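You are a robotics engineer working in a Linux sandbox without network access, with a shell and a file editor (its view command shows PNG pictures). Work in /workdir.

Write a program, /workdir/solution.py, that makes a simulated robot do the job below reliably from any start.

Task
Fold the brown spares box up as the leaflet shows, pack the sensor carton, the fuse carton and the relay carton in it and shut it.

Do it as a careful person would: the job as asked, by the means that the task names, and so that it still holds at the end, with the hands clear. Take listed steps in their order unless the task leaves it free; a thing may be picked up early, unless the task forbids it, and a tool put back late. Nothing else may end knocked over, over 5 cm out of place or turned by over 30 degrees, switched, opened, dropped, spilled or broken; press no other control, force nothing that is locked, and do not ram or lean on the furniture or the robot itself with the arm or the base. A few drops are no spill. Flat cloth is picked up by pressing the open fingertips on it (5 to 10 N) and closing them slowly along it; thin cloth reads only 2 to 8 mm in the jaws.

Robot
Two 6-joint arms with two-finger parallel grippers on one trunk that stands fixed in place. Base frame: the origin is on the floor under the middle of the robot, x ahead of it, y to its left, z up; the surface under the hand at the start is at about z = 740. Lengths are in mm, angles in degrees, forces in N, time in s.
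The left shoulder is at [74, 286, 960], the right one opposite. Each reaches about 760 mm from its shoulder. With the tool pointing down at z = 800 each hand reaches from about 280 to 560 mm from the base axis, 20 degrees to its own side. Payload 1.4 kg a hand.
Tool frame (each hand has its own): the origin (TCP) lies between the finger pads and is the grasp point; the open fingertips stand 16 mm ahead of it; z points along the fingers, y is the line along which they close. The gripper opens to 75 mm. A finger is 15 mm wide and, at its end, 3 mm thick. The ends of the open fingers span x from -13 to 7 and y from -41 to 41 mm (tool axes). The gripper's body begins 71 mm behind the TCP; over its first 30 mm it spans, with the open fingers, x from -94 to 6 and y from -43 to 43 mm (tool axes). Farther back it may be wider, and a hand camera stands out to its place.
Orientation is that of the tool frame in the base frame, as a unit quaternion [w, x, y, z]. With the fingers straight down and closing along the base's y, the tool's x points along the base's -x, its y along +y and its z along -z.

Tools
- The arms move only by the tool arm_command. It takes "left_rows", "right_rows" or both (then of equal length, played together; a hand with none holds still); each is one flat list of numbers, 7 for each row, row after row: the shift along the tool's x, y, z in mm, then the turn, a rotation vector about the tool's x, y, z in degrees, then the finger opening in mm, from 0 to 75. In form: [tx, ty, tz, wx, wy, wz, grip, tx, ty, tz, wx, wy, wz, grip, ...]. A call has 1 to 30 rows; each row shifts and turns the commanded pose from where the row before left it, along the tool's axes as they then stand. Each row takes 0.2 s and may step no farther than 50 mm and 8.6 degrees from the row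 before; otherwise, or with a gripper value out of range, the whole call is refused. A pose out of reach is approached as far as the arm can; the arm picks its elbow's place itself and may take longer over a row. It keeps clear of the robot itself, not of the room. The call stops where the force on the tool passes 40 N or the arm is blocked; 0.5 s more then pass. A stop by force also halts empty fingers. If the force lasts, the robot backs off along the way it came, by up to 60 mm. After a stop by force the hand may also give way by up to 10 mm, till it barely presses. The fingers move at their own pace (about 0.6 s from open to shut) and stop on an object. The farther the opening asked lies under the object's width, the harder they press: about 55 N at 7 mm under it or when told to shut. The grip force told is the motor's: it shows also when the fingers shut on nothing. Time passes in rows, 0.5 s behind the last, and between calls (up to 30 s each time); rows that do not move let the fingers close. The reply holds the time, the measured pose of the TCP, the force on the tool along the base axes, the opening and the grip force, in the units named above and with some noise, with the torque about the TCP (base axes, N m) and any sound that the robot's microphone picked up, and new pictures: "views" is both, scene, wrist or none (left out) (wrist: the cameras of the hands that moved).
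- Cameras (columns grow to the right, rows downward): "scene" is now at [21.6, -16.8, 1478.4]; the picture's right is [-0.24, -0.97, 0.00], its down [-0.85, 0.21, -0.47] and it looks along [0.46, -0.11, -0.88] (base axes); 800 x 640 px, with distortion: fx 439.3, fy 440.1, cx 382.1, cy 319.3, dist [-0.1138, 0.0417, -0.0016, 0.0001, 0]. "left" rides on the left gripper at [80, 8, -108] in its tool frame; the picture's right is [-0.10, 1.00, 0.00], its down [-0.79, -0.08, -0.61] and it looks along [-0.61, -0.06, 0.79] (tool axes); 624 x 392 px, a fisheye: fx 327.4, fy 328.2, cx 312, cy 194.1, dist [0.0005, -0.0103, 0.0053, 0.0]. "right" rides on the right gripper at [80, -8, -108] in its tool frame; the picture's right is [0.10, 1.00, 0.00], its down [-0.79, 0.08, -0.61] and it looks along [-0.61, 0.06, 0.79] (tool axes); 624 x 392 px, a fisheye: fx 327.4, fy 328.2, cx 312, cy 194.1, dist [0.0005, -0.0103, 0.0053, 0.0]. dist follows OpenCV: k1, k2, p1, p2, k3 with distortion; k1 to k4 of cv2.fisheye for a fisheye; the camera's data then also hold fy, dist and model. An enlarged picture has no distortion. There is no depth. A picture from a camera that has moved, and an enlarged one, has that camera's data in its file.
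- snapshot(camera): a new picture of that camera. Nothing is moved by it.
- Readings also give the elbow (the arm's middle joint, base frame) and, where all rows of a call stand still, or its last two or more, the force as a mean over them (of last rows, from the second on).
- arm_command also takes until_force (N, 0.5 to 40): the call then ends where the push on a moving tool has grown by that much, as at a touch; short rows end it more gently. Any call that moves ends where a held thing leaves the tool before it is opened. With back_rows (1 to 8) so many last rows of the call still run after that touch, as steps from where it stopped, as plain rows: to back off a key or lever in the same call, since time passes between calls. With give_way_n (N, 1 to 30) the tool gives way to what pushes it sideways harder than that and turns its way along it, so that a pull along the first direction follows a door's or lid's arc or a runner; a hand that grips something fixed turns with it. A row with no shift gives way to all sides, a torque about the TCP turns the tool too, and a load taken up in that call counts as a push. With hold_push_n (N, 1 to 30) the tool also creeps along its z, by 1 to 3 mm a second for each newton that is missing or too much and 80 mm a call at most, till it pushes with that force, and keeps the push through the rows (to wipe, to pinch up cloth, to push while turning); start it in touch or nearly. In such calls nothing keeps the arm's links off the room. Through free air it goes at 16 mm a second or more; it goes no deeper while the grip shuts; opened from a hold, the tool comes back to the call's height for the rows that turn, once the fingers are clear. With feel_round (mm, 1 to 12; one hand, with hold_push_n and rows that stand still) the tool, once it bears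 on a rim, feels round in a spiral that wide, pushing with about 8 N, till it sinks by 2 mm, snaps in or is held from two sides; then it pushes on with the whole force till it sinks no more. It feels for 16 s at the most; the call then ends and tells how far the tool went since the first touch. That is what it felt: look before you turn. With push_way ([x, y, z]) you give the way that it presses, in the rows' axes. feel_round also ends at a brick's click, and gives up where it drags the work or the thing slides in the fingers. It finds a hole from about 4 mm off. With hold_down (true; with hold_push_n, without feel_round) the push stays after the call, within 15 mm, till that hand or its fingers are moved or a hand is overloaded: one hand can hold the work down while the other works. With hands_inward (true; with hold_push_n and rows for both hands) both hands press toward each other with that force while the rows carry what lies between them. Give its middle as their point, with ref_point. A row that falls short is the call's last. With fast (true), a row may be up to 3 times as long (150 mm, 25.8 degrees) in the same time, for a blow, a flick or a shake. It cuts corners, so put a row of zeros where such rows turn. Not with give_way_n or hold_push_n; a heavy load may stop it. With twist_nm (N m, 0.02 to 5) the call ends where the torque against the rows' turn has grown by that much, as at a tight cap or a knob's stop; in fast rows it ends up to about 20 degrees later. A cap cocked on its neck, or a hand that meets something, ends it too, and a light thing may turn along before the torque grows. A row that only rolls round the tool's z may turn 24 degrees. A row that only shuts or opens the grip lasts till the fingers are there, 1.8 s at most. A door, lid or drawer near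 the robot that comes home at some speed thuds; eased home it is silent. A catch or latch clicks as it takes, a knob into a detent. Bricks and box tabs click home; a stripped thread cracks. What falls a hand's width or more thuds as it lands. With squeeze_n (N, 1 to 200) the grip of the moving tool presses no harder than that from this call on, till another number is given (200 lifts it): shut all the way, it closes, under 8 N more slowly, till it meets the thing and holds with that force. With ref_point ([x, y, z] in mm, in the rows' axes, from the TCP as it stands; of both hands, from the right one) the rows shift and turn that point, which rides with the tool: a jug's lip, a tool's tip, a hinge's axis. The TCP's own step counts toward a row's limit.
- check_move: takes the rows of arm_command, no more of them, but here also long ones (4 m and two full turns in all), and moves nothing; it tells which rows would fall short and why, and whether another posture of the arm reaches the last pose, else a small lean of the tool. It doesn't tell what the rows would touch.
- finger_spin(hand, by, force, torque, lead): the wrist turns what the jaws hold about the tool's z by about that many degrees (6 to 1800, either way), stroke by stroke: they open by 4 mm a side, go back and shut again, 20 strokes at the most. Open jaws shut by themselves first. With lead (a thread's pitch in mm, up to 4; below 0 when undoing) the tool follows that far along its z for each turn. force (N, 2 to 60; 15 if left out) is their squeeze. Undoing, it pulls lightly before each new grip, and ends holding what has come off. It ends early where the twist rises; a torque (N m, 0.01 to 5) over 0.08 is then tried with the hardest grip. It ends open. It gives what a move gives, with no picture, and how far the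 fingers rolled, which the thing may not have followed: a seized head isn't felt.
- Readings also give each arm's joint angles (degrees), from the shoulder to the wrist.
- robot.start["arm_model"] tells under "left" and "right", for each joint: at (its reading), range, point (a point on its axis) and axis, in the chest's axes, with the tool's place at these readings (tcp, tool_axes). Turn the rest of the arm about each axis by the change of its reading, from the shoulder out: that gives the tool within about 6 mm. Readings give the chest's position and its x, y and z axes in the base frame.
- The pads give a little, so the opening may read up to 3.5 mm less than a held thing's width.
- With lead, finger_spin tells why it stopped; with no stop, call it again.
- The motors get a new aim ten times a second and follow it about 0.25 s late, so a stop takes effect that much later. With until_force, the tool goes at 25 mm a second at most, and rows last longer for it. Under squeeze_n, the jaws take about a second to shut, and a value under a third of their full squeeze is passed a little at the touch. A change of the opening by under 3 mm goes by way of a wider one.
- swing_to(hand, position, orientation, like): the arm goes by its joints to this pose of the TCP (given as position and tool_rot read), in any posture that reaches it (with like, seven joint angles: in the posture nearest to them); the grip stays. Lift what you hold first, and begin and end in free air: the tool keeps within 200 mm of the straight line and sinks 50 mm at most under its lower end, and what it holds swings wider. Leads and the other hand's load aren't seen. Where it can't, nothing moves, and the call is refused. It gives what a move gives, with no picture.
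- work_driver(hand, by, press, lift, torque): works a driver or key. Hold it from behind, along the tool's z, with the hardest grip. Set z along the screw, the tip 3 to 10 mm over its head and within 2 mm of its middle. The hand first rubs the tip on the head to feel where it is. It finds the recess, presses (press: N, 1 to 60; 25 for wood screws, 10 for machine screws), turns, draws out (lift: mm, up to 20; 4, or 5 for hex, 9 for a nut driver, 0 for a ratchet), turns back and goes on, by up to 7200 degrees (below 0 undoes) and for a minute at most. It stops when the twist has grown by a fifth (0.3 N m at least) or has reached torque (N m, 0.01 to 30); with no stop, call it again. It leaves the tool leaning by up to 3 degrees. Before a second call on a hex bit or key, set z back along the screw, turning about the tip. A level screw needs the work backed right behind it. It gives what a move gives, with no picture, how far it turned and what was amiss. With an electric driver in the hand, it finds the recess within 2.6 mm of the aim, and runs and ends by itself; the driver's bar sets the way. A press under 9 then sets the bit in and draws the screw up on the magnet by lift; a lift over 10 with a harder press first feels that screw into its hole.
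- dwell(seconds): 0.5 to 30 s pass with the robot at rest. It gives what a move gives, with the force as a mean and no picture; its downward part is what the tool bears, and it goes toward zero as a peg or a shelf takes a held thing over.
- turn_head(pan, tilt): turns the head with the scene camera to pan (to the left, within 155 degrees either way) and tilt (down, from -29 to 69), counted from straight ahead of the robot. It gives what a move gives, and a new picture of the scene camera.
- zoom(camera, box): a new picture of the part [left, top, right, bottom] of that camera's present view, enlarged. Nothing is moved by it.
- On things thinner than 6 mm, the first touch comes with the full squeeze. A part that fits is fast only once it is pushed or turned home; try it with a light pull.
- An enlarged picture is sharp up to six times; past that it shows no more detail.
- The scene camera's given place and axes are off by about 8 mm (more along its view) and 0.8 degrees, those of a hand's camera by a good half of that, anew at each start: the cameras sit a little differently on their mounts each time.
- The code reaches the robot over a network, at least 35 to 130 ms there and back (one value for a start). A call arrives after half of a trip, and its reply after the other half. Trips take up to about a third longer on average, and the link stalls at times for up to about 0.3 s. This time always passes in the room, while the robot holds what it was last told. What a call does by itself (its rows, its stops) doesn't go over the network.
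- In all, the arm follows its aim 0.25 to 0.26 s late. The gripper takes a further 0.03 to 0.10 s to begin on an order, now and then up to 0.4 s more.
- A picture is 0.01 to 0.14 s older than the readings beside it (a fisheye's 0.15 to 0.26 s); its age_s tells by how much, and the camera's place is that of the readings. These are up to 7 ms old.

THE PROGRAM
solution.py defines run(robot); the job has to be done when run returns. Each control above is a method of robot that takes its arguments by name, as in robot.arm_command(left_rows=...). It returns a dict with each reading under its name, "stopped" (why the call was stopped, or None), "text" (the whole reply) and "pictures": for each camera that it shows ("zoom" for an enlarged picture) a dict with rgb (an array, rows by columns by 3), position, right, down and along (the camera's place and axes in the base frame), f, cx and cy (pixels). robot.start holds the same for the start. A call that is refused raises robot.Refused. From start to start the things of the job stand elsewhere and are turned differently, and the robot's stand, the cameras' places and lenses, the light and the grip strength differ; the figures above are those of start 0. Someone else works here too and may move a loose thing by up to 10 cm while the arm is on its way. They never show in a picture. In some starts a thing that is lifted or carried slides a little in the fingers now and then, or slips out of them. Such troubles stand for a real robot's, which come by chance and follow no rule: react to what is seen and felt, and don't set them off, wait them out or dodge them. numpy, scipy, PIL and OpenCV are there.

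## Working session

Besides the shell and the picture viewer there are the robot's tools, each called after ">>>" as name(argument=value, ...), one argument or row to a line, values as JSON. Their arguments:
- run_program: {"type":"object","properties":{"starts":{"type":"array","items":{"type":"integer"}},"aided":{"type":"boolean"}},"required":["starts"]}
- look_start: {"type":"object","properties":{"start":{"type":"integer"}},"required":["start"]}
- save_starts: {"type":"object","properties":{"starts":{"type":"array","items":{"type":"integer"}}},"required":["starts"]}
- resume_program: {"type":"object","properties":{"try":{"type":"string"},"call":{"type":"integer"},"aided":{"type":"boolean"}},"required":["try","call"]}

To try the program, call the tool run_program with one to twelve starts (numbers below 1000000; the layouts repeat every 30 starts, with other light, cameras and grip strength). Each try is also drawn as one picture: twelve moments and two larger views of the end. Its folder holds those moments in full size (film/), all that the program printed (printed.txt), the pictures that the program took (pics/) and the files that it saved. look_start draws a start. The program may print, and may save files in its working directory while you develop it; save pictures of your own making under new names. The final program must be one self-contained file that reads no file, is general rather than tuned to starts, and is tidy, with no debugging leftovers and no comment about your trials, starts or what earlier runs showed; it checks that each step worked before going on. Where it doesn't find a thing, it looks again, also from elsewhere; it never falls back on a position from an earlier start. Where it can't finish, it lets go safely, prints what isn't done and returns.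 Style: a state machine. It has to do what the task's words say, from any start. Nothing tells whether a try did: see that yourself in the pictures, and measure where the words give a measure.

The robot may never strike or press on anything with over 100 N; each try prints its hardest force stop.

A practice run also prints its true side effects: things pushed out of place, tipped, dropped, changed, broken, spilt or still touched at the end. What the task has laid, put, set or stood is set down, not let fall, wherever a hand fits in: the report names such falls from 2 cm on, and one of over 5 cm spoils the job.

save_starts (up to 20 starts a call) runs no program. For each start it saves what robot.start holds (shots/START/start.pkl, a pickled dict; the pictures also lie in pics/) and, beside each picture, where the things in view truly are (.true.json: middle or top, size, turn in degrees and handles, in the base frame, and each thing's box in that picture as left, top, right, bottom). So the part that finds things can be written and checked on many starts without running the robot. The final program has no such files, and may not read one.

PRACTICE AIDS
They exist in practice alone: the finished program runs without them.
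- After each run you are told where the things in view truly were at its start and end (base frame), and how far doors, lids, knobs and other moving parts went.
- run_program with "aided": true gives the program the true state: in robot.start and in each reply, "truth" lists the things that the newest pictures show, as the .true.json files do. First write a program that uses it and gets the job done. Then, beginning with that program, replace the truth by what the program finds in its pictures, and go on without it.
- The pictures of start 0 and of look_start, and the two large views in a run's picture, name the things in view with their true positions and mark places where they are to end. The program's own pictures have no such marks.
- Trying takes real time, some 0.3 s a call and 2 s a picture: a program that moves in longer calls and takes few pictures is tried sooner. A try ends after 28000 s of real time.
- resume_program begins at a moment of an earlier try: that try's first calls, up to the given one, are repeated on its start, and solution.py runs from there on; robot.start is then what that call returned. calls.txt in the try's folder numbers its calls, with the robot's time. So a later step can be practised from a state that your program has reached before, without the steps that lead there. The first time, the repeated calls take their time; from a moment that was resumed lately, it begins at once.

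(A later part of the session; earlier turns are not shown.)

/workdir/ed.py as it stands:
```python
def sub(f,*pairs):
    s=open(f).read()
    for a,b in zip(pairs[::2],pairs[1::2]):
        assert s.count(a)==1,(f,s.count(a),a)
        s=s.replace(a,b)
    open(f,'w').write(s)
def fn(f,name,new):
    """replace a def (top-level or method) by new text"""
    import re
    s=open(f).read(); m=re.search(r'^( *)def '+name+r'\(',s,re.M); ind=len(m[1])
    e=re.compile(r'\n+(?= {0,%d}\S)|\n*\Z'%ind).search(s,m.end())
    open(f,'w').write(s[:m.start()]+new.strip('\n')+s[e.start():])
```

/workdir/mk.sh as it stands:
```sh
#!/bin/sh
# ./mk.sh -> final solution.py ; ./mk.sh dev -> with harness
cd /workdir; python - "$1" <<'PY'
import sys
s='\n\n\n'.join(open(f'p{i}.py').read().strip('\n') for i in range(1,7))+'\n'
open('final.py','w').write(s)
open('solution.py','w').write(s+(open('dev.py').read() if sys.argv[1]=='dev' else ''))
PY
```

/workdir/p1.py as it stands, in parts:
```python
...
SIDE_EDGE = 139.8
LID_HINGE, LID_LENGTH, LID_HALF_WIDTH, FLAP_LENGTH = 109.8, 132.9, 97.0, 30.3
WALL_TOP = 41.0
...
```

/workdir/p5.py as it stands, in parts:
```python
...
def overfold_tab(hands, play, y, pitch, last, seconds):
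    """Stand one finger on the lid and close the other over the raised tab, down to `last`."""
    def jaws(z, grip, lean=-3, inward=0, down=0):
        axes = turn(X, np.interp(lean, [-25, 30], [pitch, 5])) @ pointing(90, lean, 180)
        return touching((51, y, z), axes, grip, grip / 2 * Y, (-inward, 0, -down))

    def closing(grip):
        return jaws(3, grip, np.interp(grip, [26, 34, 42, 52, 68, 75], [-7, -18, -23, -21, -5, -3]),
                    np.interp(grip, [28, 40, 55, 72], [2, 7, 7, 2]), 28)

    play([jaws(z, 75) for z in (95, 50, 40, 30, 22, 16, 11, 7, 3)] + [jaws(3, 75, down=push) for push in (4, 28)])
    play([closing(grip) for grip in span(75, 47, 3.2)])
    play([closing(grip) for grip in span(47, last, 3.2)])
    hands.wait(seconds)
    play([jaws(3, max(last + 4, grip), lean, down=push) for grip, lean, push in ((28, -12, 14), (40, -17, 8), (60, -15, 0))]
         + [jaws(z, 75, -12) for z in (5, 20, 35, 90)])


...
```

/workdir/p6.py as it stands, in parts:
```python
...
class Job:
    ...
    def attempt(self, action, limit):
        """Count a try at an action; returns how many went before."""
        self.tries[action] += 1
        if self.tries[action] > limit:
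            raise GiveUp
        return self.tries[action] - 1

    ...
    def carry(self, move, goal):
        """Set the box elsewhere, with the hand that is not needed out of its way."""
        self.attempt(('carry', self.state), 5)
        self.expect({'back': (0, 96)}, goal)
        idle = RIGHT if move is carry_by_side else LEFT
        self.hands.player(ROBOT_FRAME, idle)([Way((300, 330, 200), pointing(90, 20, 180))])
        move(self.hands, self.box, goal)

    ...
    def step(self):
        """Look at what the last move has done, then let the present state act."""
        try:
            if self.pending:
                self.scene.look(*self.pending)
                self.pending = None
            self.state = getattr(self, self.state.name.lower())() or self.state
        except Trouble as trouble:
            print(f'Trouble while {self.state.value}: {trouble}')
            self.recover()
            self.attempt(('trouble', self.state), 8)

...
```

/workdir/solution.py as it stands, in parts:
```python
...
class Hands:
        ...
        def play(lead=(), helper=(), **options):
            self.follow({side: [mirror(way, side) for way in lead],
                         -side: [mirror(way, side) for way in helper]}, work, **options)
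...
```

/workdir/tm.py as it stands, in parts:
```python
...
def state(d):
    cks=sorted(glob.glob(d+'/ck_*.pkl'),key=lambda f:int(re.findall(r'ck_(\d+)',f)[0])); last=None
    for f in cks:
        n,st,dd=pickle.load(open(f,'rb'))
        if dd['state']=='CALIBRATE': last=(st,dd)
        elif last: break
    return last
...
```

```bash
cd /workdir && cat p3.py
```

```text
# ------------------------------------------------------------------ vision

CELL = 4.0
PLAN = np.stack(np.meshgrid(np.arange(60, 900, CELL), np.arange(-700, 700, CELL), TABLE,
                            indexing='ij'), -1)[:, :, 0]
OPEN_FINGERTIPS = np.array([[6.3, 39.45, -1], [6.3, -39.45, -1]])
# Expected size of the errors in each camera's given place and in the arms' readings.
HEAD_SPREAD = np.array([5, 5, 10, 0.6, 0.6, 0.6])
MOUNT_SPREAD = np.array([2.5, 2.5, 5, 0.3, 0.3, 0.3])
HAND_SPREAD = np.array([15, 15, 10, 4, 4, 4])
ARM_SPREAD = np.array([1.2, 1, 1, 2, 2, 2, 15, 15, 8])
ARM_SAG = np.array([0, -0.4, -0.2, 2.3, 0, 0, 6, 0, -3])


def camera_frame(picture):
    axes = np.stack([picture['right'], picture['down'], picture['along']], 1)
    return frame(axes, picture['position'])


def disc(diameter):
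    size = int(diameter) // 2 * 2 + 1
    return cv2.getStructuringElement(cv2.MORPH_ELLIPSE, (size, size))


def sample(layer, pixels):
    pixels = np.float32(pixels).reshape(-1, np.shape(pixels)[-2], 2)
    return cv2.remap(np.float32(layer), pixels, None, cv2.INTER_LINEAR)


def along_line(corners):
    """Points one unit apart along a line through these corners, and its normal at each."""
    points, normals = [], []
    for start, end in zip(corners[:-1], corners[1:]):
        length = np.linalg.norm(end - start) + 1e-6
        count = max(1, round(length))
        points.append(start + np.outer((np.arange(count) + 0.5) / count, end - start))
        normals.append(np.tile((end - start)[::-1] * [-1, 1] / length, (count, 1)))
    return np.vstack(points), np.vstack(normals)


def paint(shape, outlines):
    """A mask of the convex hulls of these sets of (column, row) points."""
    mask = np.zeros(shape, np.uint8)
    for outline in outlines:
        hull = cv2.convexHull(np.int32(np.clip(outline, -4000, 4000) * 16))
        cv2.fillConvexPoly(mask, hull, 1, shift=4)
    return mask


def cells(points):
    """The (column, row) of points in the plan of the table."""
    return (np.asarray(points)[..., 1::-1] - PLAN[0, 0, 1::-1]) / CELL


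def climb(score, values, moves, rounds=4):
    """Raise score(values) by trying each move both ways, in ever smaller steps."""
    best = score(values)
    for scale in 0.5 ** np.arange(rounds):
        for _ in range(10):
            before = best
            for move in moves:
                for step in (scale, -scale):
                    trial = {**values, **{key: values[key] + step * by for key, by in move.items()}}
                    result = score(trial)
                    if result > best:
                        best, values = result, trial
                        break
            if best == before:
                break
    return values


def outline_samples():
    """Points every 4 mm on the flat blank's outline, and its outward normals."""
    runs = [np.stack(along_line(np.array(run) / 4)) * [side, 1] for run in OUTLINE for side in SIDES]
    points, normals = np.pad(np.hstack(runs), ((0, 0), (0, 0), (0, 1)))
    return 4 * points, normals


EDGE_POINTS, EDGE_NORMALS = outline_samples()
PLACE_MOVES = [{'x': 4}, {'y': 4}, {'yaw': 2}]


class View:
    """A picture, the camera's frame, and which pixels show card or table."""

    def __init__(self, picture, camera):
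        self.lens, self.camera = picture, camera
        self.rgb = cv2.GaussianBlur(np.float32(picture['rgb']), (0, 0), 0.8)
        red, green, blue = np.moveaxis(self.rgb / (self.rgb.sum(2, keepdims=True) + 30), 2, 0)
        warmth = red - blue
        bright = self.rgb.max(2) > 70
        muted = (red - green < 0.17) & (green - np.maximum(red, blue) < 0.05)
        brown = muted & bright & (warmth > np.percentile(warmth[bright], 15) + 0.17)
        card = np.median(warmth[brown]) if brown.any() else 0.15
        cool = bright & (warmth < card - 0.19)
        table = np.median(warmth[cool]) if cool.any() else card - 0.23
        self.tints = {'sensor': warmth < table - 0.075,
                      'fuse': red - green > np.clip(green - blue + 0.08, 0.06, 0.17),
                      'relay': green - np.maximum(red, blue) > 0.04}
        self.browness = np.where(muted, (warmth - table) / (card - table), 0.4)
        self.evidence = np.float32(np.interp(self.browness, [-0.6, -0.4, 0.1, 0.3, 0.5, 0.75],
                                             [0, -1, -1, 0, 0, 1]))
        # Where card meets table, unmix the two, so that shaded card keeps its true extent.
        ratio = np.median(blue[brown] / red[brown]) if brown.any() else 0.6
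        share = self.rgb[..., 2] - ratio * self.rgb[..., 0]
        share /= np.maximum(cv2.dilate(share, disc(7)), 1)
        border = cv2.morphologyEx(self.evidence, cv2.MORPH_GRADIENT, disc(7)) > 1.6
        self.evidence[border] = np.clip(4 * (0.62 - share[border]), -1, 1)

    def project(self, points, camera=None):
        camera, lens = self.camera if camera is None else camera, self.lens
        x, y, z = np.moveaxis((points - camera[:3, 3]) @ camera[:3, :3], -1, 0)
        k = lens.get('dist')
        if lens.get('model') == 'fisheye':
            radius = np.hypot(x, y) + 1e-9
            angle = np.arctan2(radius, z)
            scale = angle * np.polyval([*k[::-1], 1], angle ** 2) / radius
            x, y = x * scale, y * scale
        else:
            x, y = x / z, y / z
            if lens.get('model'):
                square = x * x + y * y
                scale = np.polyval([k[4], k[1], k[0], 1], square)
                x, y = (x * scale + 2 * k[2] * x * y + k[3] * (square + 2 * x * x),
                        y * scale + 2 * k[3] * x * y + k[2] * (square + 2 * y * y))
        return np.stack([lens['cx'] + lens['f'] * x, lens['cy'] + lens.get('fy', lens['f']) * y], -1)

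    def plan(self, layer, height=0):
        """A layer of the picture as seen from above."""
        return sample(layer, self.project(PLAN + height * Z))

    def silhouette(self, solids):
        pixels = self.project(np.vstack(solids))
        return paint(self.evidence.shape, np.split(pixels, np.cumsum([len(s) for s in solids[:-1]])))

    def shadow(self, solids):
        """The cells of the plan that these solids hide from the camera."""
        eye = self.camera[:3, 3]
        return paint(PLAN.shape[:2], [
            cells(eye + (solid - eye) * (TABLE - eye[2]) / (solid[:, 2:] - eye[2])) for solid in solids])

    def card_score(self, solids):
        """Card pixels inside the solids' silhouette, less the others there."""
        mask = self.silhouette(solids)
        return (cv2.mean(self.evidence, mask)[0] - 0.15) * cv2.countNonZero(mask)

    def agreement(self, box):
        """Near 1 where the box's silhouette is filled with card and ends with it."""
        mask = self.silhouette(box.solids())
        rim = cv2.dilate(mask, disc(np.sqrt(mask.sum()) / 10)) - mask
        cartons = cv2.dilate(np.uint8(sum(self.tints.values())), disc(np.sqrt(mask.sum()) / 12))
        filling = np.where(cartons, 1, self.evidence)
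        return cv2.mean(filling, mask)[0] - cv2.mean(np.maximum(self.evidence, 0), rim)[0]

    def search_box(self, box):
        """Find the box, in its present shape, anywhere on the table."""
        plan, found = self.plan(self.evidence) - 0.15, []
        row, column, reach = 100, 175, 80
        for yaw in range(-180, 180, 6):
            shape = self.shadow(box.moved((*PLAN[row, column, :2], yaw)).solids())
            shape = np.float32(shape[row - reach:row + reach + 1, column - reach:column + reach + 1])
            _, score, _, cell = cv2.minMaxLoc(cv2.filter2D(plan, -1, shape, borderType=cv2.BORDER_CONSTANT))
            found.append((score, (*PLAN[cell[1], cell[0], :2], yaw)))
        best = max(found)[1]
        opposite = max(item for item in found if abs(wrap(item[1][2] - best[2])) > 90)[1]
        return max((self.fit_box(box.moved(place)) for place in (best, opposite)),
                   key=lambda fitted: self.card_score(fitted.solids()))

    def fit_box(self, box, hinges=None):
        """Refine the box's place, and measure the hinges within their given ranges."""
        hinges = hinges or {}
        shade = np.log(self.rgb[..., 0] + 20)
        flutes = cv2.GaussianBlur(cv2.morphologyEx(shade, cv2.MORPH_BLACKHAT, disc(7)), (0, 0), 1.2)
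        shade = cv2.morphologyEx(shade, cv2.MORPH_OPEN, disc(5))

        def relief(solid):
            """How a panel stands out: by its shading, and by the flutes in its cut edge."""
            corners = self.project(solid)
            hull = cv2.convexHull(np.float32(corners))[:, 0]
            pixels, across = along_line(np.vstack([hull, hull[:1]]))
            contrast = np.abs(sample(shade, pixels + 2 * across) - sample(shade, pixels - 2 * across))
            rim = along_line((corners[2::2] + corners[3::2])[:max(2, len(corners) // 2 - 2)] / 2)[0]
            return 3 * contrast.sum() + 20 * sample(flutes, rim).sum()

        def score(values, raised=()):
            solids = dict(zip(PANELS, Box(values).solids()))
            return self.card_score(list(solids.values())) + sum(relief(solids[name]) for name in raised)

        moves = PLACE_MOVES + [{name: 2} for name in ('front', 'back', 'lid') if name in hinges]
        if 'back' in hinges and 'lid' in hinges:
            moves.append({'back': 4, 'lid': -5})
        box = Box(climb(score, box, PLACE_MOVES))
        for _ in range(2 if hinges else 0):
            for name, (low, high) in hinges.items():
                raised = [name] if name == 'flap' or isinstance(name, tuple) else []
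                box = max((box.changed({name: angle}) for angle in np.arange(low, high + 1, 3.0)),
                          key=lambda trial: score(trial, raised))
                box = Box(climb(lambda values: score(values, raised), box, [{name: 1.5}], 2))
            box = Box(climb(score, box, moves))
        return box

    def find_carton(self, name, region, floor=0.0, cut_off=0):
        """The carton as it lies in `region` of the plan: flat or on its side.
        No more than `cut_off` pixels of it may be beyond the picture's border."""
        width, length, height = CARTONS[name]
        tint = self.plan(self.tints[name], floor + height * 0.7) * region
        _, share, _, (column, row) = cv2.minMaxLoc(cv2.GaussianBlur(tint, (0, 0), length / CELL / 3))
        if share < 0.15:
            return None
        filled = binary_fill_holes(cv2.morphologyEx(np.uint8(self.tints[name]), cv2.MORPH_CLOSE, disc(7)))
        ground = cv2.morphologyEx(np.abs(self.evidence), cv2.MORPH_OPEN, disc(5))
        evidence = np.float32(np.where(filled, 1, -0.5 * ground))

        def cover(carton):
            """How well the carton's colour fills its silhouette, and how large that is."""
            mask = self.silhouette([carton_solid(carton) + floor * Z])
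            return cv2.mean(evidence, mask)[0], cv2.countNonZero(mask)

        def fit(*size):
            def score(place):
                return cover((*place.values(), *size))[0]

            x, y, _ = PLAN[row, column]
            starts = sorted(({'x': x, 'y': y, 'yaw': yaw} for yaw in range(0, 180, 15)), key=score)
            places = [climb(score, start, [{'x': 4}, {'y': 4}, {'yaw': 6}]) for start in starts[-3:]]
            return np.array([*max(places, key=score).values(), *size])

        flat, tipped = fit(width, length, height), fit(height, length, width)
        carton = tipped if np.prod(cover(tipped)) > 1.2 * np.prod(cover(flat)) else flat
        pixels = self.project(carton_solid(carton) + floor * Z)
        whole = (pixels > -cut_off).all() and (pixels - cut_off < evidence.shape[::-1]).all()
        return carton if whole and cover(carton)[0] > 0.4 else None

    def table_top(self):
        """Masks of the plan: where the table is seen, and all that it covers."""
        blue = np.abs(self.browness) < 0.2
        blue &= self.rgb[..., 2] > 0.45 * np.median(self.rgb[..., 2][blue])
        seen = cv2.morphologyEx(np.uint8(self.plan(blue) > 0.5), cv2.MORPH_CLOSE, disc(3))
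        broad = cv2.morphologyEx(seen, cv2.MORPH_OPEN, disc(15))
        _, labels, stats, _ = cv2.connectedComponentsWithStats(broad)
        areas = stats[:, cv2.CC_STAT_AREA]
        parts = np.argwhere((labels > 0) & (areas[labels] > 0.1 * areas[1:].max(initial=0)))
        if not len(parts):
            raise Trouble('the table is not in view')
        return seen > 0, paint(seen.shape, [parts[:, ::-1]]) > 0

    def blank_edges(self, camera, reach):
        """Points of the flat blank's outline, where the picture shows them, and the
        direction across the edge; `camera` is given in the box frame."""
        facing = ((camera[:3, 3] - EDGE_POINTS) * EDGE_NORMALS).sum(1) > 0
        points = EDGE_POINTS + np.outer(~facing, CARD * Z)
        pixels = self.project(points, camera)

        def offset(other):
            return self.project(other, camera) - pixels

        across = offset(points + np.cross(Z, EDGE_NORMALS))[:, ::-1] * [-1, 1]
        across *= (np.sign((offset(points + EDGE_NORMALS) * across).sum(1))
                   / np.linalg.norm(across, axis=1))[:, None]
        thickness = np.abs((offset(EDGE_POINTS + CARD * Z) * across).sum(1))
        steps = np.arange(-reach - 1, reach + 1.1, 0.5)

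        def profile(layer, shift, smooth):
            line = pixels[:, None] + (steps + np.reshape(shift, (-1, 1)))[..., None] * across[:, None]
            return uniform_filter1d(sample(layer, line), smooth, axis=1)

        rise = np.gradient(profile(self.rgb[..., 2], 0, 3), axis=1)
        valid = ((profile(self.evidence, -2.5 - thickness, 5) > 0.5)
                 & (profile(self.evidence, 2.5, 5) < -0.4) & (np.abs(steps) <= reach) & (rise > 1))
        kept = np.nonzero(valid.any(1))[0]
        peak = (rise * valid)[kept].argmax(1)
        before, top, after = (rise[kept, peak + shift] for shift in (-1, 0, 1))
        found = steps[peak] + 0.5 * np.clip((before - after) / (2 * (before - 2 * top + after) - 1e-6), -1, 1)
        return points[kept], pixels[kept] + found[:, None] * across[kept], across[kept]

    def align(self, camera_for, spread, reaches):
        """The six values for which camera_for(values) sees the flat blank as the
        picture does, with their covariance; None if its outline is not matched."""
        values = np.zeros(6)
        for reach in reaches:
            points, pixels, across = self.blank_edges(camera_for(values), reach)
            if len(points) < 40:
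                return None

            def misfit(values):
                gaps = ((self.project(points, camera_for(values)) - pixels) * across).sum(1)
                gaps = gaps / max(1, reach / 4)
                return np.r_[2 * np.sign(gaps) * np.sqrt(np.log1p(gaps ** 2)), values / spread]

            fit = least_squares(misfit, values, x_scale=spread, max_nfev=20)
            values = fit.x
        if np.median(np.abs(fit.fun[:-6])) > 0.9 or np.abs(values / spread).max() > 4.5:
            return None
        return values, np.linalg.inv(fit.jac.T @ fit.jac)


def fingertip_in(light):
    """The apex of the finger in a small grey picture; shadows and things behind it are less dark."""
    fine = cv2.resize(light, None, fx=4, fy=4, interpolation=cv2.INTER_CUBIC)
    black, ground = np.percentile(fine, [10, 50])
    level = (fine - black) / max(1, ground - black)
    _, labels, stats, _ = cv2.connectedComponentsWithStats(
        cv2.morphologyEx(np.uint8(level < 0.25), cv2.MORPH_OPEN, disc(13)))
    finger = np.uint8(labels == 1 + stats[1:, cv2.CC_STAT_AREA].argmax())
    rows, columns = np.nonzero(cv2.dilate(finger, disc(11)) & (level < 0.47))
    return (np.array([columns[rows < rows.min() + 10].mean(), rows.min()]) + 0.5) / 4 - 0.5


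def calibrate_mount(arm, pictures):
    """Correct the hand camera's place by where it sees the open fingertips."""
    view = View(pictures[0], arm.given_mount)
    light = cv2.GaussianBlur(np.float32(np.max([p['rgb'] for p in pictures], axis=(0, 3))), (0, 0), 0.6)
    tips = [fingertip_in(light[row:row + 80, column:column + 70]) + (column, row)
            for column, row in np.int32(view.project(OPEN_FINGERTIPS)) - [35, 30]]

    def misfit(values):
        gaps = view.project(OPEN_FINGERTIPS, arm.given_mount @ twist(values)) - tips
        return np.r_[2 * gaps.ravel(), values / MOUNT_SPREAD]

    fit = least_squares(misfit, np.zeros(6))
    if fit.cost < 12:
        arm.mount = arm.given_mount @ twist(fit.x)


def calibrate_arm(arm, blank, replies):
    """Work out the errors of the arm's readings from its camera's views of the flat blank."""
    weight = np.diag(ARM_SPREAD ** -2.0)
    total, matched = weight @ ARM_SAG, 0
    to_box = np.linalg.inv(blank.frame)
    for reply in replies:
        read = arm.reading(reply)

        def camera_for(values):
            return to_box @ frame(turn(values[3:]) @ read[:3, :3], read[:3, 3] + values[:3]) @ arm.mount

        view = View(reply['pictures'][arm.name], read @ arm.mount)
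        result = view.align(camera_for, HAND_SPREAD, (60, 40, 25, 12, 5, 3))
        if result:
            error, covariance = result
            lever = arm.forward(arm.inverse(read))[1]
            effect = np.block([[np.radians(lever[:3]), np.eye(3)], [lever[3:], np.zeros((3, 3))]])
            trust = effect.T @ np.linalg.inv(2 * covariance + np.diag([1.2] * 3 + [0.1] * 3))
            weight, total, matched = weight + trust @ effect, total + trust @ error, matched + 1
    arm.joint_error, arm.base_error = np.split(np.linalg.solve(weight, total), [6])
    return matched
```

```bash
cd /workdir && cat > /tmp/e.py <<'EOF'
from ed import *
sub('p1.py',"LID_HINGE, LID_LENGTH, LID_HALF_WIDTH, FLAP_LENGTH = 109.8, 132.9, 97.0, 30.3","LID_HINGE, LID_LENGTH, LID_HALF_WIDTH = 109.8, 132.9, 97.0")
sub('p5.py',"""    play([jaws(3, max(last + 4, grip), lean, down=push) for grip, lean, push in ((28, -12, 14), (40, -17, 8), (60, -15, 0))]
""","""    play([jaws(3, max(last + 4, grip), lean, down=push)
          for grip, lean, push in ((28, -12, 14), (40, -17, 8), (60, -15, 0))]
""")
sub('p6.py',"self.attempt(('carry', self.state), 5)","self.attempt(('carry', self.state), 9)",
"""        except Trouble as trouble:
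            print(f'Trouble while {self.state.value}""","""        except (Trouble, self.hands.robot.Refused) as trouble:
            print(f'Trouble while {self.state.value}""")
EOF
PYTHONPATH=. python /tmp/e.py && ./mk.sh dev && python -c "import ast;ast.parse(open('/workdir/solution.py').read())" && cat cfg.json
```

```text
{"stop":[],"tmax":1300,"watch":{},"ck":1}
```

>>> run_program(
  starts=[95,136,141,122,123,124,126,127,130,131,133,137],
  aided=true,
)

```text
start 95: the program ran to its end; ended at 781 s after 258 calls; force stops 0; side effects: none; picture: runs/103_start95/film.png
truly, at the start (base frame, mm): brown spares box middle [416.0, -90.0, 741.0], turned -98.0 degrees; sensor carton middle [332.0, 180.0, 752.0], turned -178.0 degrees; brown spares box inside top [417.0, -90.0, 743.0], turned -98.0 degrees; fuse carton middle [456.0, -465.0, 750.0], turned -34.0 degrees; relay carton middle [484.0, -305.0, 753.0], turned 138.0 degrees; brown spares box left front ear middle [341.0, 42.0, 741.0], turned to 0.0 degrees (shut 90.0, open 0.0); brown spares box inner wall middle [282.0, -72.0, 741.0], turned to 0.0 degrees (shut 90.0, open 0.0); brown spares box wall top middle [304.0, -75.0, 741.0], turned to -0.0 degrees (shut 90.0, open 0.0); brown spares box front wall middle [326.0, -78.0, 741.0], turned to -0.0 degrees (shut 90.0, open 0.0); brown spares box left side middle [432.0, 30.0, 741.0], turned to 0.0 degrees (shut 90.0, open 0.0); brown spares box right front ear middle [309.0, -197.0, 741.0], turned to 0.0 degrees (shut 90.0, open 0.0); brown spares box right side middle [399.0, -209.0, 741.0], turned to 0.0 degrees (shut 90.0, open 0.0); brown spares box left back ear middle [521.0, 17.0, 741.0], turned to 0.0 degrees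 (shut 90.0, open 0.0); brown spares box right back ear middle [489.0, -221.0, 741.0], turned to 0.0 degrees (shut 90.0, open 0.0); brown spares box back wall middle [506.0, -102.0, 741.0], turned to -0.0 degrees (shut 90.0, open 0.0); brown spares box right lid wing middle [578.0, -224.0, 741.0], turned to 0.0 degrees (shut 90.0, open 0.0)
truly, at the end (base frame, mm): brown spares box middle [386.0, -15.0, 741.0], turned -176.0 degrees; sensor carton middle [443.0, -3.0, 755.0], turned -173.0 degrees; brown spares box inside top [386.0, -17.0, 743.0], turned -176.0 degrees; fuse carton middle [382.0, -15.0, 753.0], turned -176.0 degrees; relay carton middle [325.0, -22.0, 756.0], turned 5.0 degrees; brown spares box wall top middle [381.0, 53.0, 780.0], turned to 84.7 degrees (shut 90.0, open 0.0); brown spares box back wall middle [392.0, -88.0, 761.0], turned to 86.9 degrees (shut 90.0, open 0.0); brown spares box front wall middle [381.0, 56.0, 761.0], turned to 89.2 degrees (shut 90.0, open 0.0); brown spares box inner wall middle [381.0, 49.0, 762.0], turned to 94.2 degrees (shut 90.0, open 0.0); brown spares box right back ear middle [312.0, -90.0, 761.0], turned to 89.4 degrees (shut 90.0, open 0.0); brown spares box lid flap middle [382.0, 45.0, 760.0], turned to 84.4 degrees (shut 90.0, open 0.0); brown spares box right front ear middle [303.0, 47.0, 761.0], turned to 89.5 degrees (shut 90.0, open 0.0); brown spares box lid middle [387.0, -22.0, 777.0], turned to 94.9 degrees (shut 90.0, open 0.0); brown spares box left back ear middle [470.0, -78.0, 760.0], turned to 89.3 degrees (shut 90.0, open 0.0); brown spares box right lid wing middle [292.0, -28.0, 763.0], turned to 97.4 degrees (shut 90.0, open 0.0); brown spares box right side middle [285.0, -23.0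, 761.0], turned to 89.3 degrees (shut 90.0, open 0.0)
truly, parts that move: brown spares box left front ear turns from 90 (shut) to 0 (open) degrees: 0 at the start, -75.5 to 159.6 on the way, 89.5 at the end; brown spares box inner wall turns from 90 (shut) to 0 (open) degrees: 0 at the start, 0 to 108.7 on the way, 94.2 at the end; brown spares box wall top turns from 90 (shut) to 0 (open) degrees: -0 at the start, -0 to 98.5 on the way, 84.7 at the end; brown spares box front wall turns from 90 (shut) to 0 (open) degrees: -0 at the start, -0.1 to 91.1 on the way, 89.2 at the end; brown spares box left side turns from 90 (shut) to 0 (open) degrees: 0 at the start, -0.1 to 159.5 on the way, 91.2 at the end; brown spares box right front ear turns from 90 (shut) to 0 (open) degrees: 0 at the start, -74.1 to 156.2 on the way, 89.5 at the end; brown spares box right side turns from 90 (shut) to 0 (open) degrees: 0 at the start, -0.1 to 159.1 on the way, 89.3 at the end; brown spares box left back ear turns from 90 (shut) to 0 (open) degrees: 0 at the start, -75.4 to 154.7 on the way, 89.3 at the end
Trouble while making room for the work: the sensor carton is not under the hand
The box is folded, packed and shut.
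creep BW 86.9>86.9 L 94.9>94.9 LF 84.4>84.4
DONE t781 {'clear': 3, '(pack, sensor)': 2}

start 136: the program ran to its end; ended at 802 s after 257 calls; force stops 1, the hardest at 40 N; side effects: none; picture: runs/103_start136/film.png
truly, at the start (base frame, mm): brown spares box middle [475.0, 15.0, 741.0], turned -121.0 degrees; sensor carton middle [606.0, 254.0, 752.0], turned 37.0 degrees; brown spares box inside top [477.0, 14.0, 743.0], turned -121.0 degrees; fuse carton middle [461.0, -290.0, 750.0], turned 14.0 degrees; relay carton middle [567.0, -298.0, 753.0], turned -83.0 degrees; brown spares box inner wall middle [360.0, 84.0, 741.0], turned to 0.0 degrees (shut 90.0, open 0.0); brown spares box wall top middle [378.0, 73.0, 741.0], turned to -0.0 degrees (shut 90.0, open 0.0); brown spares box front wall middle [398.0, 61.0, 741.0], turned to -0.0 degrees (shut 90.0, open 0.0); brown spares box right front ear middle [335.0, -41.0, 741.0], turned to 0.0 degrees (shut 90.0, open 0.0); brown spares box left front ear middle [459.0, 165.0, 741.0], turned to 0.0 degrees (shut 90.0, open 0.0); brown spares box right side middle [413.0, -89.0, 741.0], turned to 0.0 degrees (shut 90.0, open 0.0); brown spares box left side middle [538.0, 118.0, 741.0], turned to 0.0 degrees (shut 90.0, open 0.0); brown spares box back wall middle [553.0, -32.0, 741.0], turned to -0.0 degrees (shut 90.0, open 0.0); brown spares box right back ear middle [491.0, -135.0, 741.0], turned to 0.0 degrees (shut 90.0, open 0.0); brown spares box left back ear middle [614.0, 72.0, 741.0], turned to 0.0 degrees (shut 90.0, open 0.0); brown spares box lid middle [627.0, -76.0, 741.0], turned to 0.0 degrees (shut 90.0, open 0.0)
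truly, at the end (base frame, mm): brown spares box middle [389.0, -4.0, 741.0], turned -177.0 degrees; sensor carton middle [449.0, -7.0, 755.0], turned 3.0 degrees; brown spares box inside top [389.0, -5.0, 743.0], turned -177.0 degrees; relay carton middle [328.0, -7.0, 756.0], turned -178.0 degrees; brown spares box wall top middle [385.0, 65.0, 780.0], turned to 85.8 degrees (shut 90.0, open 0.0); brown spares box back wall middle [392.0, -76.0, 761.0], turned to 86.8 degrees (shut 90.0, open 0.0); brown spares box front wall middle [385.0, 68.0, 761.0], turned to 89.2 degrees (shut 90.0, open 0.0); brown spares box inner wall middle [386.0, 61.0, 761.0], turned to 93.1 degrees (shut 90.0, open 0.0); brown spares box lid flap middle [386.0, 57.0, 764.0], turned to 85.7 degrees (shut 90.0, open 0.0); brown spares box right back ear middle [312.0, -76.0, 761.0], turned to 89.4 degrees (shut 90.0, open 0.0); brown spares box right front ear middle [307.0, 61.0, 761.0], turned to 89.5 degrees (shut 90.0, open 0.0); brown spares box left front ear middle [464.0, 69.0, 761.0], turned to 89.5 degrees (shut 90.0, open 0.0); brown spares box lid middle [389.0, -11.0, 779.0], turned to 93.5 degrees (shut 90.0, open 0.0); brown spares box left back ear middle [472.0, -68.0, 761.0], turned to 89.3 degrees (shut 90.0, open 0.0); brown spares box right lid wing middle [294.0, -13.0, 765.0], turned to 98.5 degrees (shut 90.0, open 0.0); brown spares box right side middle [287.0, -9.0, 761.0], turned to 89.0 degrees (shut 90.0, open 0.0)
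truly, parts that move: brown spares box inner wall turns from 90 (shut) to 0 (open) degrees: 0 at the start, 0 to 109.4 on the way, 93.1 at the end; brown spares box wall top turns from 90 (shut) to 0 (open) degrees: -0 at the start, -0 to 97.9 on the way, 85.8 at the end; brown spares box front wall turns from 90 (shut) to 0 (open) degrees: -0 at the start, -0.1 to 91.2 on the way, 89.2 at the end; brown spares box right front ear turns from 90 (shut) to 0 (open) degrees: 0 at the start, -73.5 to 159.1 on the way, 89.5 at the end; brown spares box left front ear turns from 90 (shut) to 0 (open) degrees: 0 at the start, -74.8 to 155.8 on the way, 89.5 at the end; brown spares box right side turns from 90 (shut) to 0 (open) degrees: 0 at the start, -0.1 to 159 on the way, 89 at the end; brown spares box left side turns from 90 (shut) to 0 (open) degrees: 0 at the start, -0.1 to 159.4 on the way, 89 at the end; brown spares box back wall turns from 90 (shut) to 0 (open) degrees: -0 at the start, -0.5 to 90.8 on the way, 86.8 at the end
Trouble while making room for the work: stopped in row 14 (right hand): the held thing left the tool; the commanded pose is now the measured one
The box is folded, packed and shut.
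creep BW 86.8>86.8 L 93.5>93.5 LF 85.7>85.7
DONE t802 {'clear': 4, 'slide': 2}

start 141: the program ran to its end; ended at 825 s after 269 calls; force stops 2, the hardest at 40 N; side effects: none; picture: runs/103_start141/film.png
truly, at the start (base frame, mm): brown spares box middle [500.0, -33.0, 741.0], turned 94.0 degrees; sensor carton middle [404.0, 172.0, 752.0], turned -83.0 degrees; brown spares box inside top [498.0, -33.0, 743.0], turned 94.0 degrees; fuse carton middle [357.0, -262.0, 750.0], turned 71.0 degrees; relay carton middle [618.0, -259.0, 753.0], turned 4.0 degrees; brown spares box left lid wing middle [330.0, -157.0, 741.0], turned to 0.0 degrees (shut 90.0, open 0.0); brown spares box right lid wing middle [314.0, 65.0, 741.0], turned to 0.0 degrees (shut 90.0, open 0.0); brown spares box lid flap middle [243.0, -52.0, 741.0], turned to -0.0 degrees (shut 90.0, open 0.0); brown spares box lid middle [324.0, -46.0, 741.0], turned to -0.0 degrees (shut 90.0, open 0.0); brown spares box left back ear middle [419.0, -160.0, 741.0], turned to 0.0 degrees (shut 90.0, open 0.0); brown spares box right back ear middle [401.0, 80.0, 741.0], turned to 0.0 degrees (shut 90.0, open 0.0); brown spares box back wall middle [409.0, -40.0, 741.0], turned to -0.0 degrees (shut 90.0, open 0.0); brown spares box left side middle [509.0, -153.0, 741.0], turned to 0.0 degrees (shut 90.0, open 0.0); brown spares box right side middle [491.0, 87.0, 741.0], turned to 0.0 degrees (shut 90.0, open 0.0); brown spares box left front ear middle [600.0, -146.0, 741.0], turned to 0.0 degrees (shut 90.0, open 0.0); brown spares box right front ear middle [583.0, 94.0, 741.0], turned to 0.0 degrees (shut 90.0, open 0.0)
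truly, at the end (base frame, mm): brown spares box middle [390.0, -22.0, 741.0], turned -177.0 degrees; sensor carton middle [446.0, -19.0, 755.0], turned -175.0 degrees; brown spares box inside top [390.0, -23.0, 743.0], turned -177.0 degrees; brown spares box wall top middle [386.0, 47.0, 780.0], turned to 85.5 degrees (shut 90.0, open 0.0); brown spares box front wall middle [386.0, 50.0, 761.0], turned to 89.2 degrees (shut 90.0, open 0.0); brown spares box back wall middle [394.0, -94.0, 761.0], turned to 86.7 degrees (shut 90.0, open 0.0); brown spares box inner wall middle [386.0, 43.0, 761.0], turned to 93.4 degrees (shut 90.0, open 0.0); brown spares box lid flap middle [387.0, 39.0, 764.0], turned to 85.7 degrees (shut 90.0, open 0.0); brown spares box right back ear middle [314.0, -95.0, 761.0], turned to 89.2 degrees (shut 90.0, open 0.0); brown spares box right front ear middle [308.0, 42.0, 761.0], turned to 89.5 degrees (shut 90.0, open 0.0); brown spares box left front ear middle [464.0, 51.0, 760.0], turned to 89.5 degrees (shut 90.0, open 0.0); brown spares box lid middle [391.0, -29.0, 779.0], turned to 93.5 degrees (shut 90.0, open 0.0); brown spares box left back ear middle [473.0, -85.0, 760.0], turned to 89.3 degrees (shut 90.0, open 0.0); brown spares box right lid wing middle [296.0, -32.0, 765.0], turned to 99.1 degrees (shut 90.0, open 0.0); brown spares box right side middle [288.0, -27.0, 761.0], turned to 89.1 degrees (shut 90.0, open 0.0); brown spares box left lid wing middle [485.0, -21.0, 765.0], turned to 98.6 degrees (shut 90.0, open 0.0)
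truly, parts that move: brown spares box left lid wing turns from 90 (shut) to 0 (open) degrees: 0 at the start, 0 to 172 on the way, 98.6 at the end; brown spares box right lid wing turns from 90 (shut) to 0 (open) degrees: 0 at the start, 0 to 172 on the way, 99.1 at the end; brown spares box lid flap turns from 90 (shut) to 0 (open) degrees: -0 at the start, -0 to 116.7 on the way, 85.7 at the end; brown spares box lid turns from 90 (shut) to 0 (open) degrees: -0 at the start, -0.6 to 93.5 on the way, 93.5 at the end; brown spares box left back ear turns from 90 (shut) to 0 (open) degrees: 0 at the start, -73.2 to 163.2 on the way, 89.3 at the end; brown spares box right back ear turns from 90 (shut) to 0 (open) degrees: 0 at the start, -73.8 to 158.1 on the way, 89.2 at the end; brown spares box back wall turns from 90 (shut) to 0 (open) degrees: -0 at the start, -0.6 to 90.8 on the way, 86.7 at the end; brown spares box left side turns from 90 (shut) to 0 (open) degrees: 0 at the start, -0.1 to 158.9 on the way, 90.9 at the end
The box is folded, packed and shut.
creep BW 86.7>86.7 L 93.5>93.5 LF 85.7>85.7
DONE t825 {'clear': 4, 'slide': 4}

start 122: the program ran to its end; ended at 772 s after 239 calls; force stops 0; side effects: none; picture: runs/103_start122/film.png
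truly, at the start (base frame, mm): brown spares box middle [403.0, -2.0, 741.0], turned 2.0 degrees; sensor carton middle [341.0, 378.0, 752.0], turned -14.0 degrees; brown spares box inside top [403.0, 0.0, 743.0], turned 2.0 degrees; fuse carton middle [317.0, -222.0, 750.0], turned 34.0 degrees; relay carton middle [570.0, -187.0, 753.0], turned -65.0 degrees; brown spares box left front ear middle [286.0, -97.0, 741.0], turned to 0.0 degrees (shut 90.0, open 0.0); brown spares box left lid wing middle [287.0, 173.0, 741.0], turned to 0.0 degrees (shut 90.0, open 0.0); brown spares box left back ear middle [280.0, 84.0, 741.0], turned to 0.0 degrees (shut 90.0, open 0.0); brown spares box front wall middle [406.0, -93.0, 741.0], turned to -0.0 degrees (shut 90.0, open 0.0); brown spares box wall top middle [407.0, -115.0, 741.0], turned to -0.0 degrees (shut 90.0, open 0.0); brown spares box back wall middle [400.0, 89.0, 741.0], turned to -0.0 degrees (shut 90.0, open 0.0); brown spares box lid middle [398.0, 174.0, 741.0], turned to 0.0 degrees (shut 90.0, open 0.0); brown spares box left side middle [283.0, -6.0, 741.0], turned to 0.0 degrees (shut 90.0, open 0.0); brown spares box inner wall middle [407.0, -137.0, 741.0], turned to 0.0 degrees (shut 90.0, open 0.0); brown spares box lid flap middle [395.0, 255.0, 741.0], turned to 0.0 degrees (shut 90.0, open 0.0); brown spares box right lid wing middle [509.0, 180.0, 741.0], turned to 0.0 degrees (shut 90.0, open 0.0)
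truly, at the end (base frame, mm): brown spares box middle [376.0, -4.0, 741.0], turned -178.0 degrees; sensor carton middle [435.0, -1.0, 755.0], turned -178.0 degrees; brown spares box inside top [376.0, -5.0, 743.0], turned -178.0 degrees; brown spares box wall top middle [373.0, 65.0, 780.0], turned to 85.2 degrees (shut 90.0, open 0.0); brown spares box back wall middle [379.0, -76.0, 761.0], turned to 86.9 degrees (shut 90.0, open 0.0); brown spares box front wall middle [373.0, 68.0, 761.0], turned to 89.2 degrees (shut 90.0, open 0.0); brown spares box inner wall middle [374.0, 61.0, 761.0], turned to 93.7 degrees (shut 90.0, open 0.0); brown spares box lid flap middle [374.0, 57.0, 758.0], turned to 83.5 degrees (shut 90.0, open 0.0); brown spares box lid middle [376.0, -11.0, 776.0], turned to 95.9 degrees (shut 90.0, open 0.0); brown spares box right lid wing middle [281.0, -12.0, 762.0], turned to 98.4 degrees (shut 90.0, open 0.0); brown spares box right side middle [275.0, -7.0, 761.0], turned to 91.9 degrees (shut 90.0, open 0.0); brown spares box left lid wing middle [471.0, -5.0, 762.0], turned to 97.4 degrees (shut 90.0, open 0.0); brown spares box left side middle [477.0, 0.0, 761.0], turned to 90.8 degrees (shut 90.0, open 0.0); leaflet middle [685.0, 395.0, 873.0], turned -95.0 degrees
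truly, parts that move: brown spares box left front ear turns from 90 (shut) to 0 (open) degrees: 0 at the start, -75.3 to 162.6 on the way, 89.5 at the end; brown spares box left lid wing turns from 90 (shut) to 0 (open) degrees: 0 at the start, 0 to 171.2 on the way, 97.4 at the end; brown spares box left back ear turns from 90 (shut) to 0 (open) degrees: 0 at the start, -75.3 to 157.2 on the way, 89.3 at the end; brown spares box front wall turns from 90 (shut) to 0 (open) degrees: -0 at the start, -0.1 to 91.1 on the way, 89.2 at the end; brown spares box wall top turns from 90 (shut) to 0 (open) degrees: -0 at the start, -0 to 98.2 on the way, 85.2 at the end; brown spares box back wall turns from 90 (shut) to 0 (open) degrees: -0 at the start, -0.5 to 90.7 on the way, 86.9 at the end; brown spares box lid turns from 90 (shut) to 0 (open) degrees: 0 at the start, -0.5 to 95.9 on the way, 95.9 at the end; brown spares box left side turns from 90 (shut) to 0 (open) degrees: 0 at the start, -0.1 to 159.5 on the way, 90.8 at the end
The box is folded, packed and shut.
creep BW 86.9>86.9 L 95.9>95.9 LF 83.5>83.5
DONE t772 {'clear': 2, 'slide': 2}

start 123: the program ran to its end; ended at 802 s after 260 calls; force stops 1, the hardest at 40 N; side effects: none; picture: runs/103_start123/film.png
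truly, at the start (base frame, mm): brown spares box middle [367.0, 5.0, 741.0], turned -126.0 degrees; sensor carton middle [398.0, 265.0, 752.0], turned -33.0 degrees; brown spares box inside top [368.0, 4.0, 743.0], turned -126.0 degrees; fuse carton middle [215.0, -248.0, 750.0], turned 79.0 degrees; relay carton middle [275.0, -179.0, 753.0], turned 83.0 degrees; brown spares box wall top middle [275.0, 71.0, 741.0], turned to -0.0 degrees (shut 90.0, open 0.0); brown spares box inner wall middle [257.0, 84.0, 741.0], turned to 0.0 degrees (shut 90.0, open 0.0); brown spares box front wall middle [293.0, 58.0, 741.0], turned to -0.0 degrees (shut 90.0, open 0.0); brown spares box right side middle [296.0, -93.0, 741.0], turned to 0.0 degrees (shut 90.0, open 0.0); brown spares box right back ear middle [370.0, -145.0, 741.0], turned to 0.0 degrees (shut 90.0, open 0.0); brown spares box right front ear middle [222.0, -39.0, 741.0], turned to 0.0 degrees (shut 90.0, open 0.0); brown spares box left front ear middle [362.0, 156.0, 741.0], turned to 0.0 degrees (shut 90.0, open 0.0); brown spares box right lid wing middle [447.0, -189.0, 741.0], turned to 0.0 degrees (shut 90.0, open 0.0); brown spares box left side middle [437.0, 103.0, 741.0], turned to 0.0 degrees (shut 90.0, open 0.0); brown spares box back wall middle [441.0, -48.0, 741.0], turned to -0.0 degrees (shut 90.0, open 0.0); brown spares box lid middle [510.0, -98.0, 741.0], turned to 0.0 degrees (shut 90.0, open 0.0)
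truly, at the end (base frame, mm): brown spares box middle [377.0, -18.0, 741.0], turned -178.0 degrees; sensor carton middle [435.0, -23.0, 755.0], turned -179.0 degrees; brown spares box inside top [377.0, -20.0, 743.0], turned -178.0 degrees; brown spares box wall top middle [375.0, 51.0, 780.0], turned to 84.5 degrees (shut 90.0, open 0.0); brown spares box front wall middle [375.0, 54.0, 761.0], turned to 89.2 degrees (shut 90.0, open 0.0); brown spares box back wall middle [379.0, -90.0, 761.0], turned to 86.9 degrees (shut 90.0, open 0.0); brown spares box inner wall middle [375.0, 47.0, 762.0], turned to 94.3 degrees (shut 90.0, open 0.0); brown spares box lid flap middle [375.0, 42.0, 759.0], turned to 84.0 degrees (shut 90.0, open 0.0); brown spares box right back ear middle [299.0, -88.0, 761.0], turned to 89.5 degrees (shut 90.0, open 0.0); brown spares box right front ear middle [297.0, 48.0, 761.0], turned to 89.5 degrees (shut 90.0, open 0.0); brown spares box left front ear middle [453.0, 53.0, 761.0], turned to 89.5 degrees (shut 90.0, open 0.0); brown spares box left back ear middle [459.0, -84.0, 761.0], turned to 89.4 degrees (shut 90.0, open 0.0); brown spares box lid middle [377.0, -25.0, 777.0], turned to 95.3 degrees (shut 90.0, open 0.0); brown spares box right lid wing middle [282.0, -26.0, 763.0], turned to 99.0 degrees (shut 90.0, open 0.0); brown spares box right side middle [275.0, -21.0, 761.0], turned to 89.5 degrees (shut 90.0, open 0.0); brown spares box left lid wing middle [471.0, -20.0, 763.0], turned to 101.5 degrees (shut 90.0, open 0.0)
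truly, parts that move: brown spares box wall top turns from 90 (shut) to 0 (open) degrees: -0 at the start, -0 to 97.8 on the way, 84.5 at the end; brown spares box inner wall turns from 90 (shut) to 0 (open) degrees: 0 at the start, 0 to 109.3 on the way, 94.3 at the end; brown spares box front wall turns from 90 (shut) to 0 (open) degrees: -0 at the start, -0.1 to 90.9 on the way, 89.2 at the end; brown spares box right side turns from 90 (shut) to 0 (open) degrees: 0 at the start, -0.1 to 159 on the way, 89.5 at the end; brown spares box right back ear turns from 90 (shut) to 0 (open) degrees: 0 at the start, -73.7 to 161.6 on the way, 89.5 at the end; brown spares box right front ear turns from 90 (shut) to 0 (open) degrees: 0 at the start, -73.7 to 160.8 on the way, 89.5 at the end; brown spares box left front ear turns from 90 (shut) to 0 (open) degrees: 0 at the start, -75.9 to 152.6 on the way, 89.5 at the end; brown spares box right lid wing turns from 90 (shut) to 0 (open) degrees: 0 at the start, 0 to 172 on the way, 99 at the end
Trouble while folding the lid's wings: stopped in row 1 (left hand): the arm was blocked (hand on something outside); the commanded pose is now the measured one
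The box is folded, packed and shut.
creep BW 86.9>86.9 L 95.3>95.3 LF 84.0>84.0
DONE t802 {'clear': 3, '(overfold, -1)': 2, 'overfold flap': 2}

start 124: the program ran to its end; ended at 723 s after 230 calls; force stops 0; side effects: none; picture: runs/103_start124/film.png
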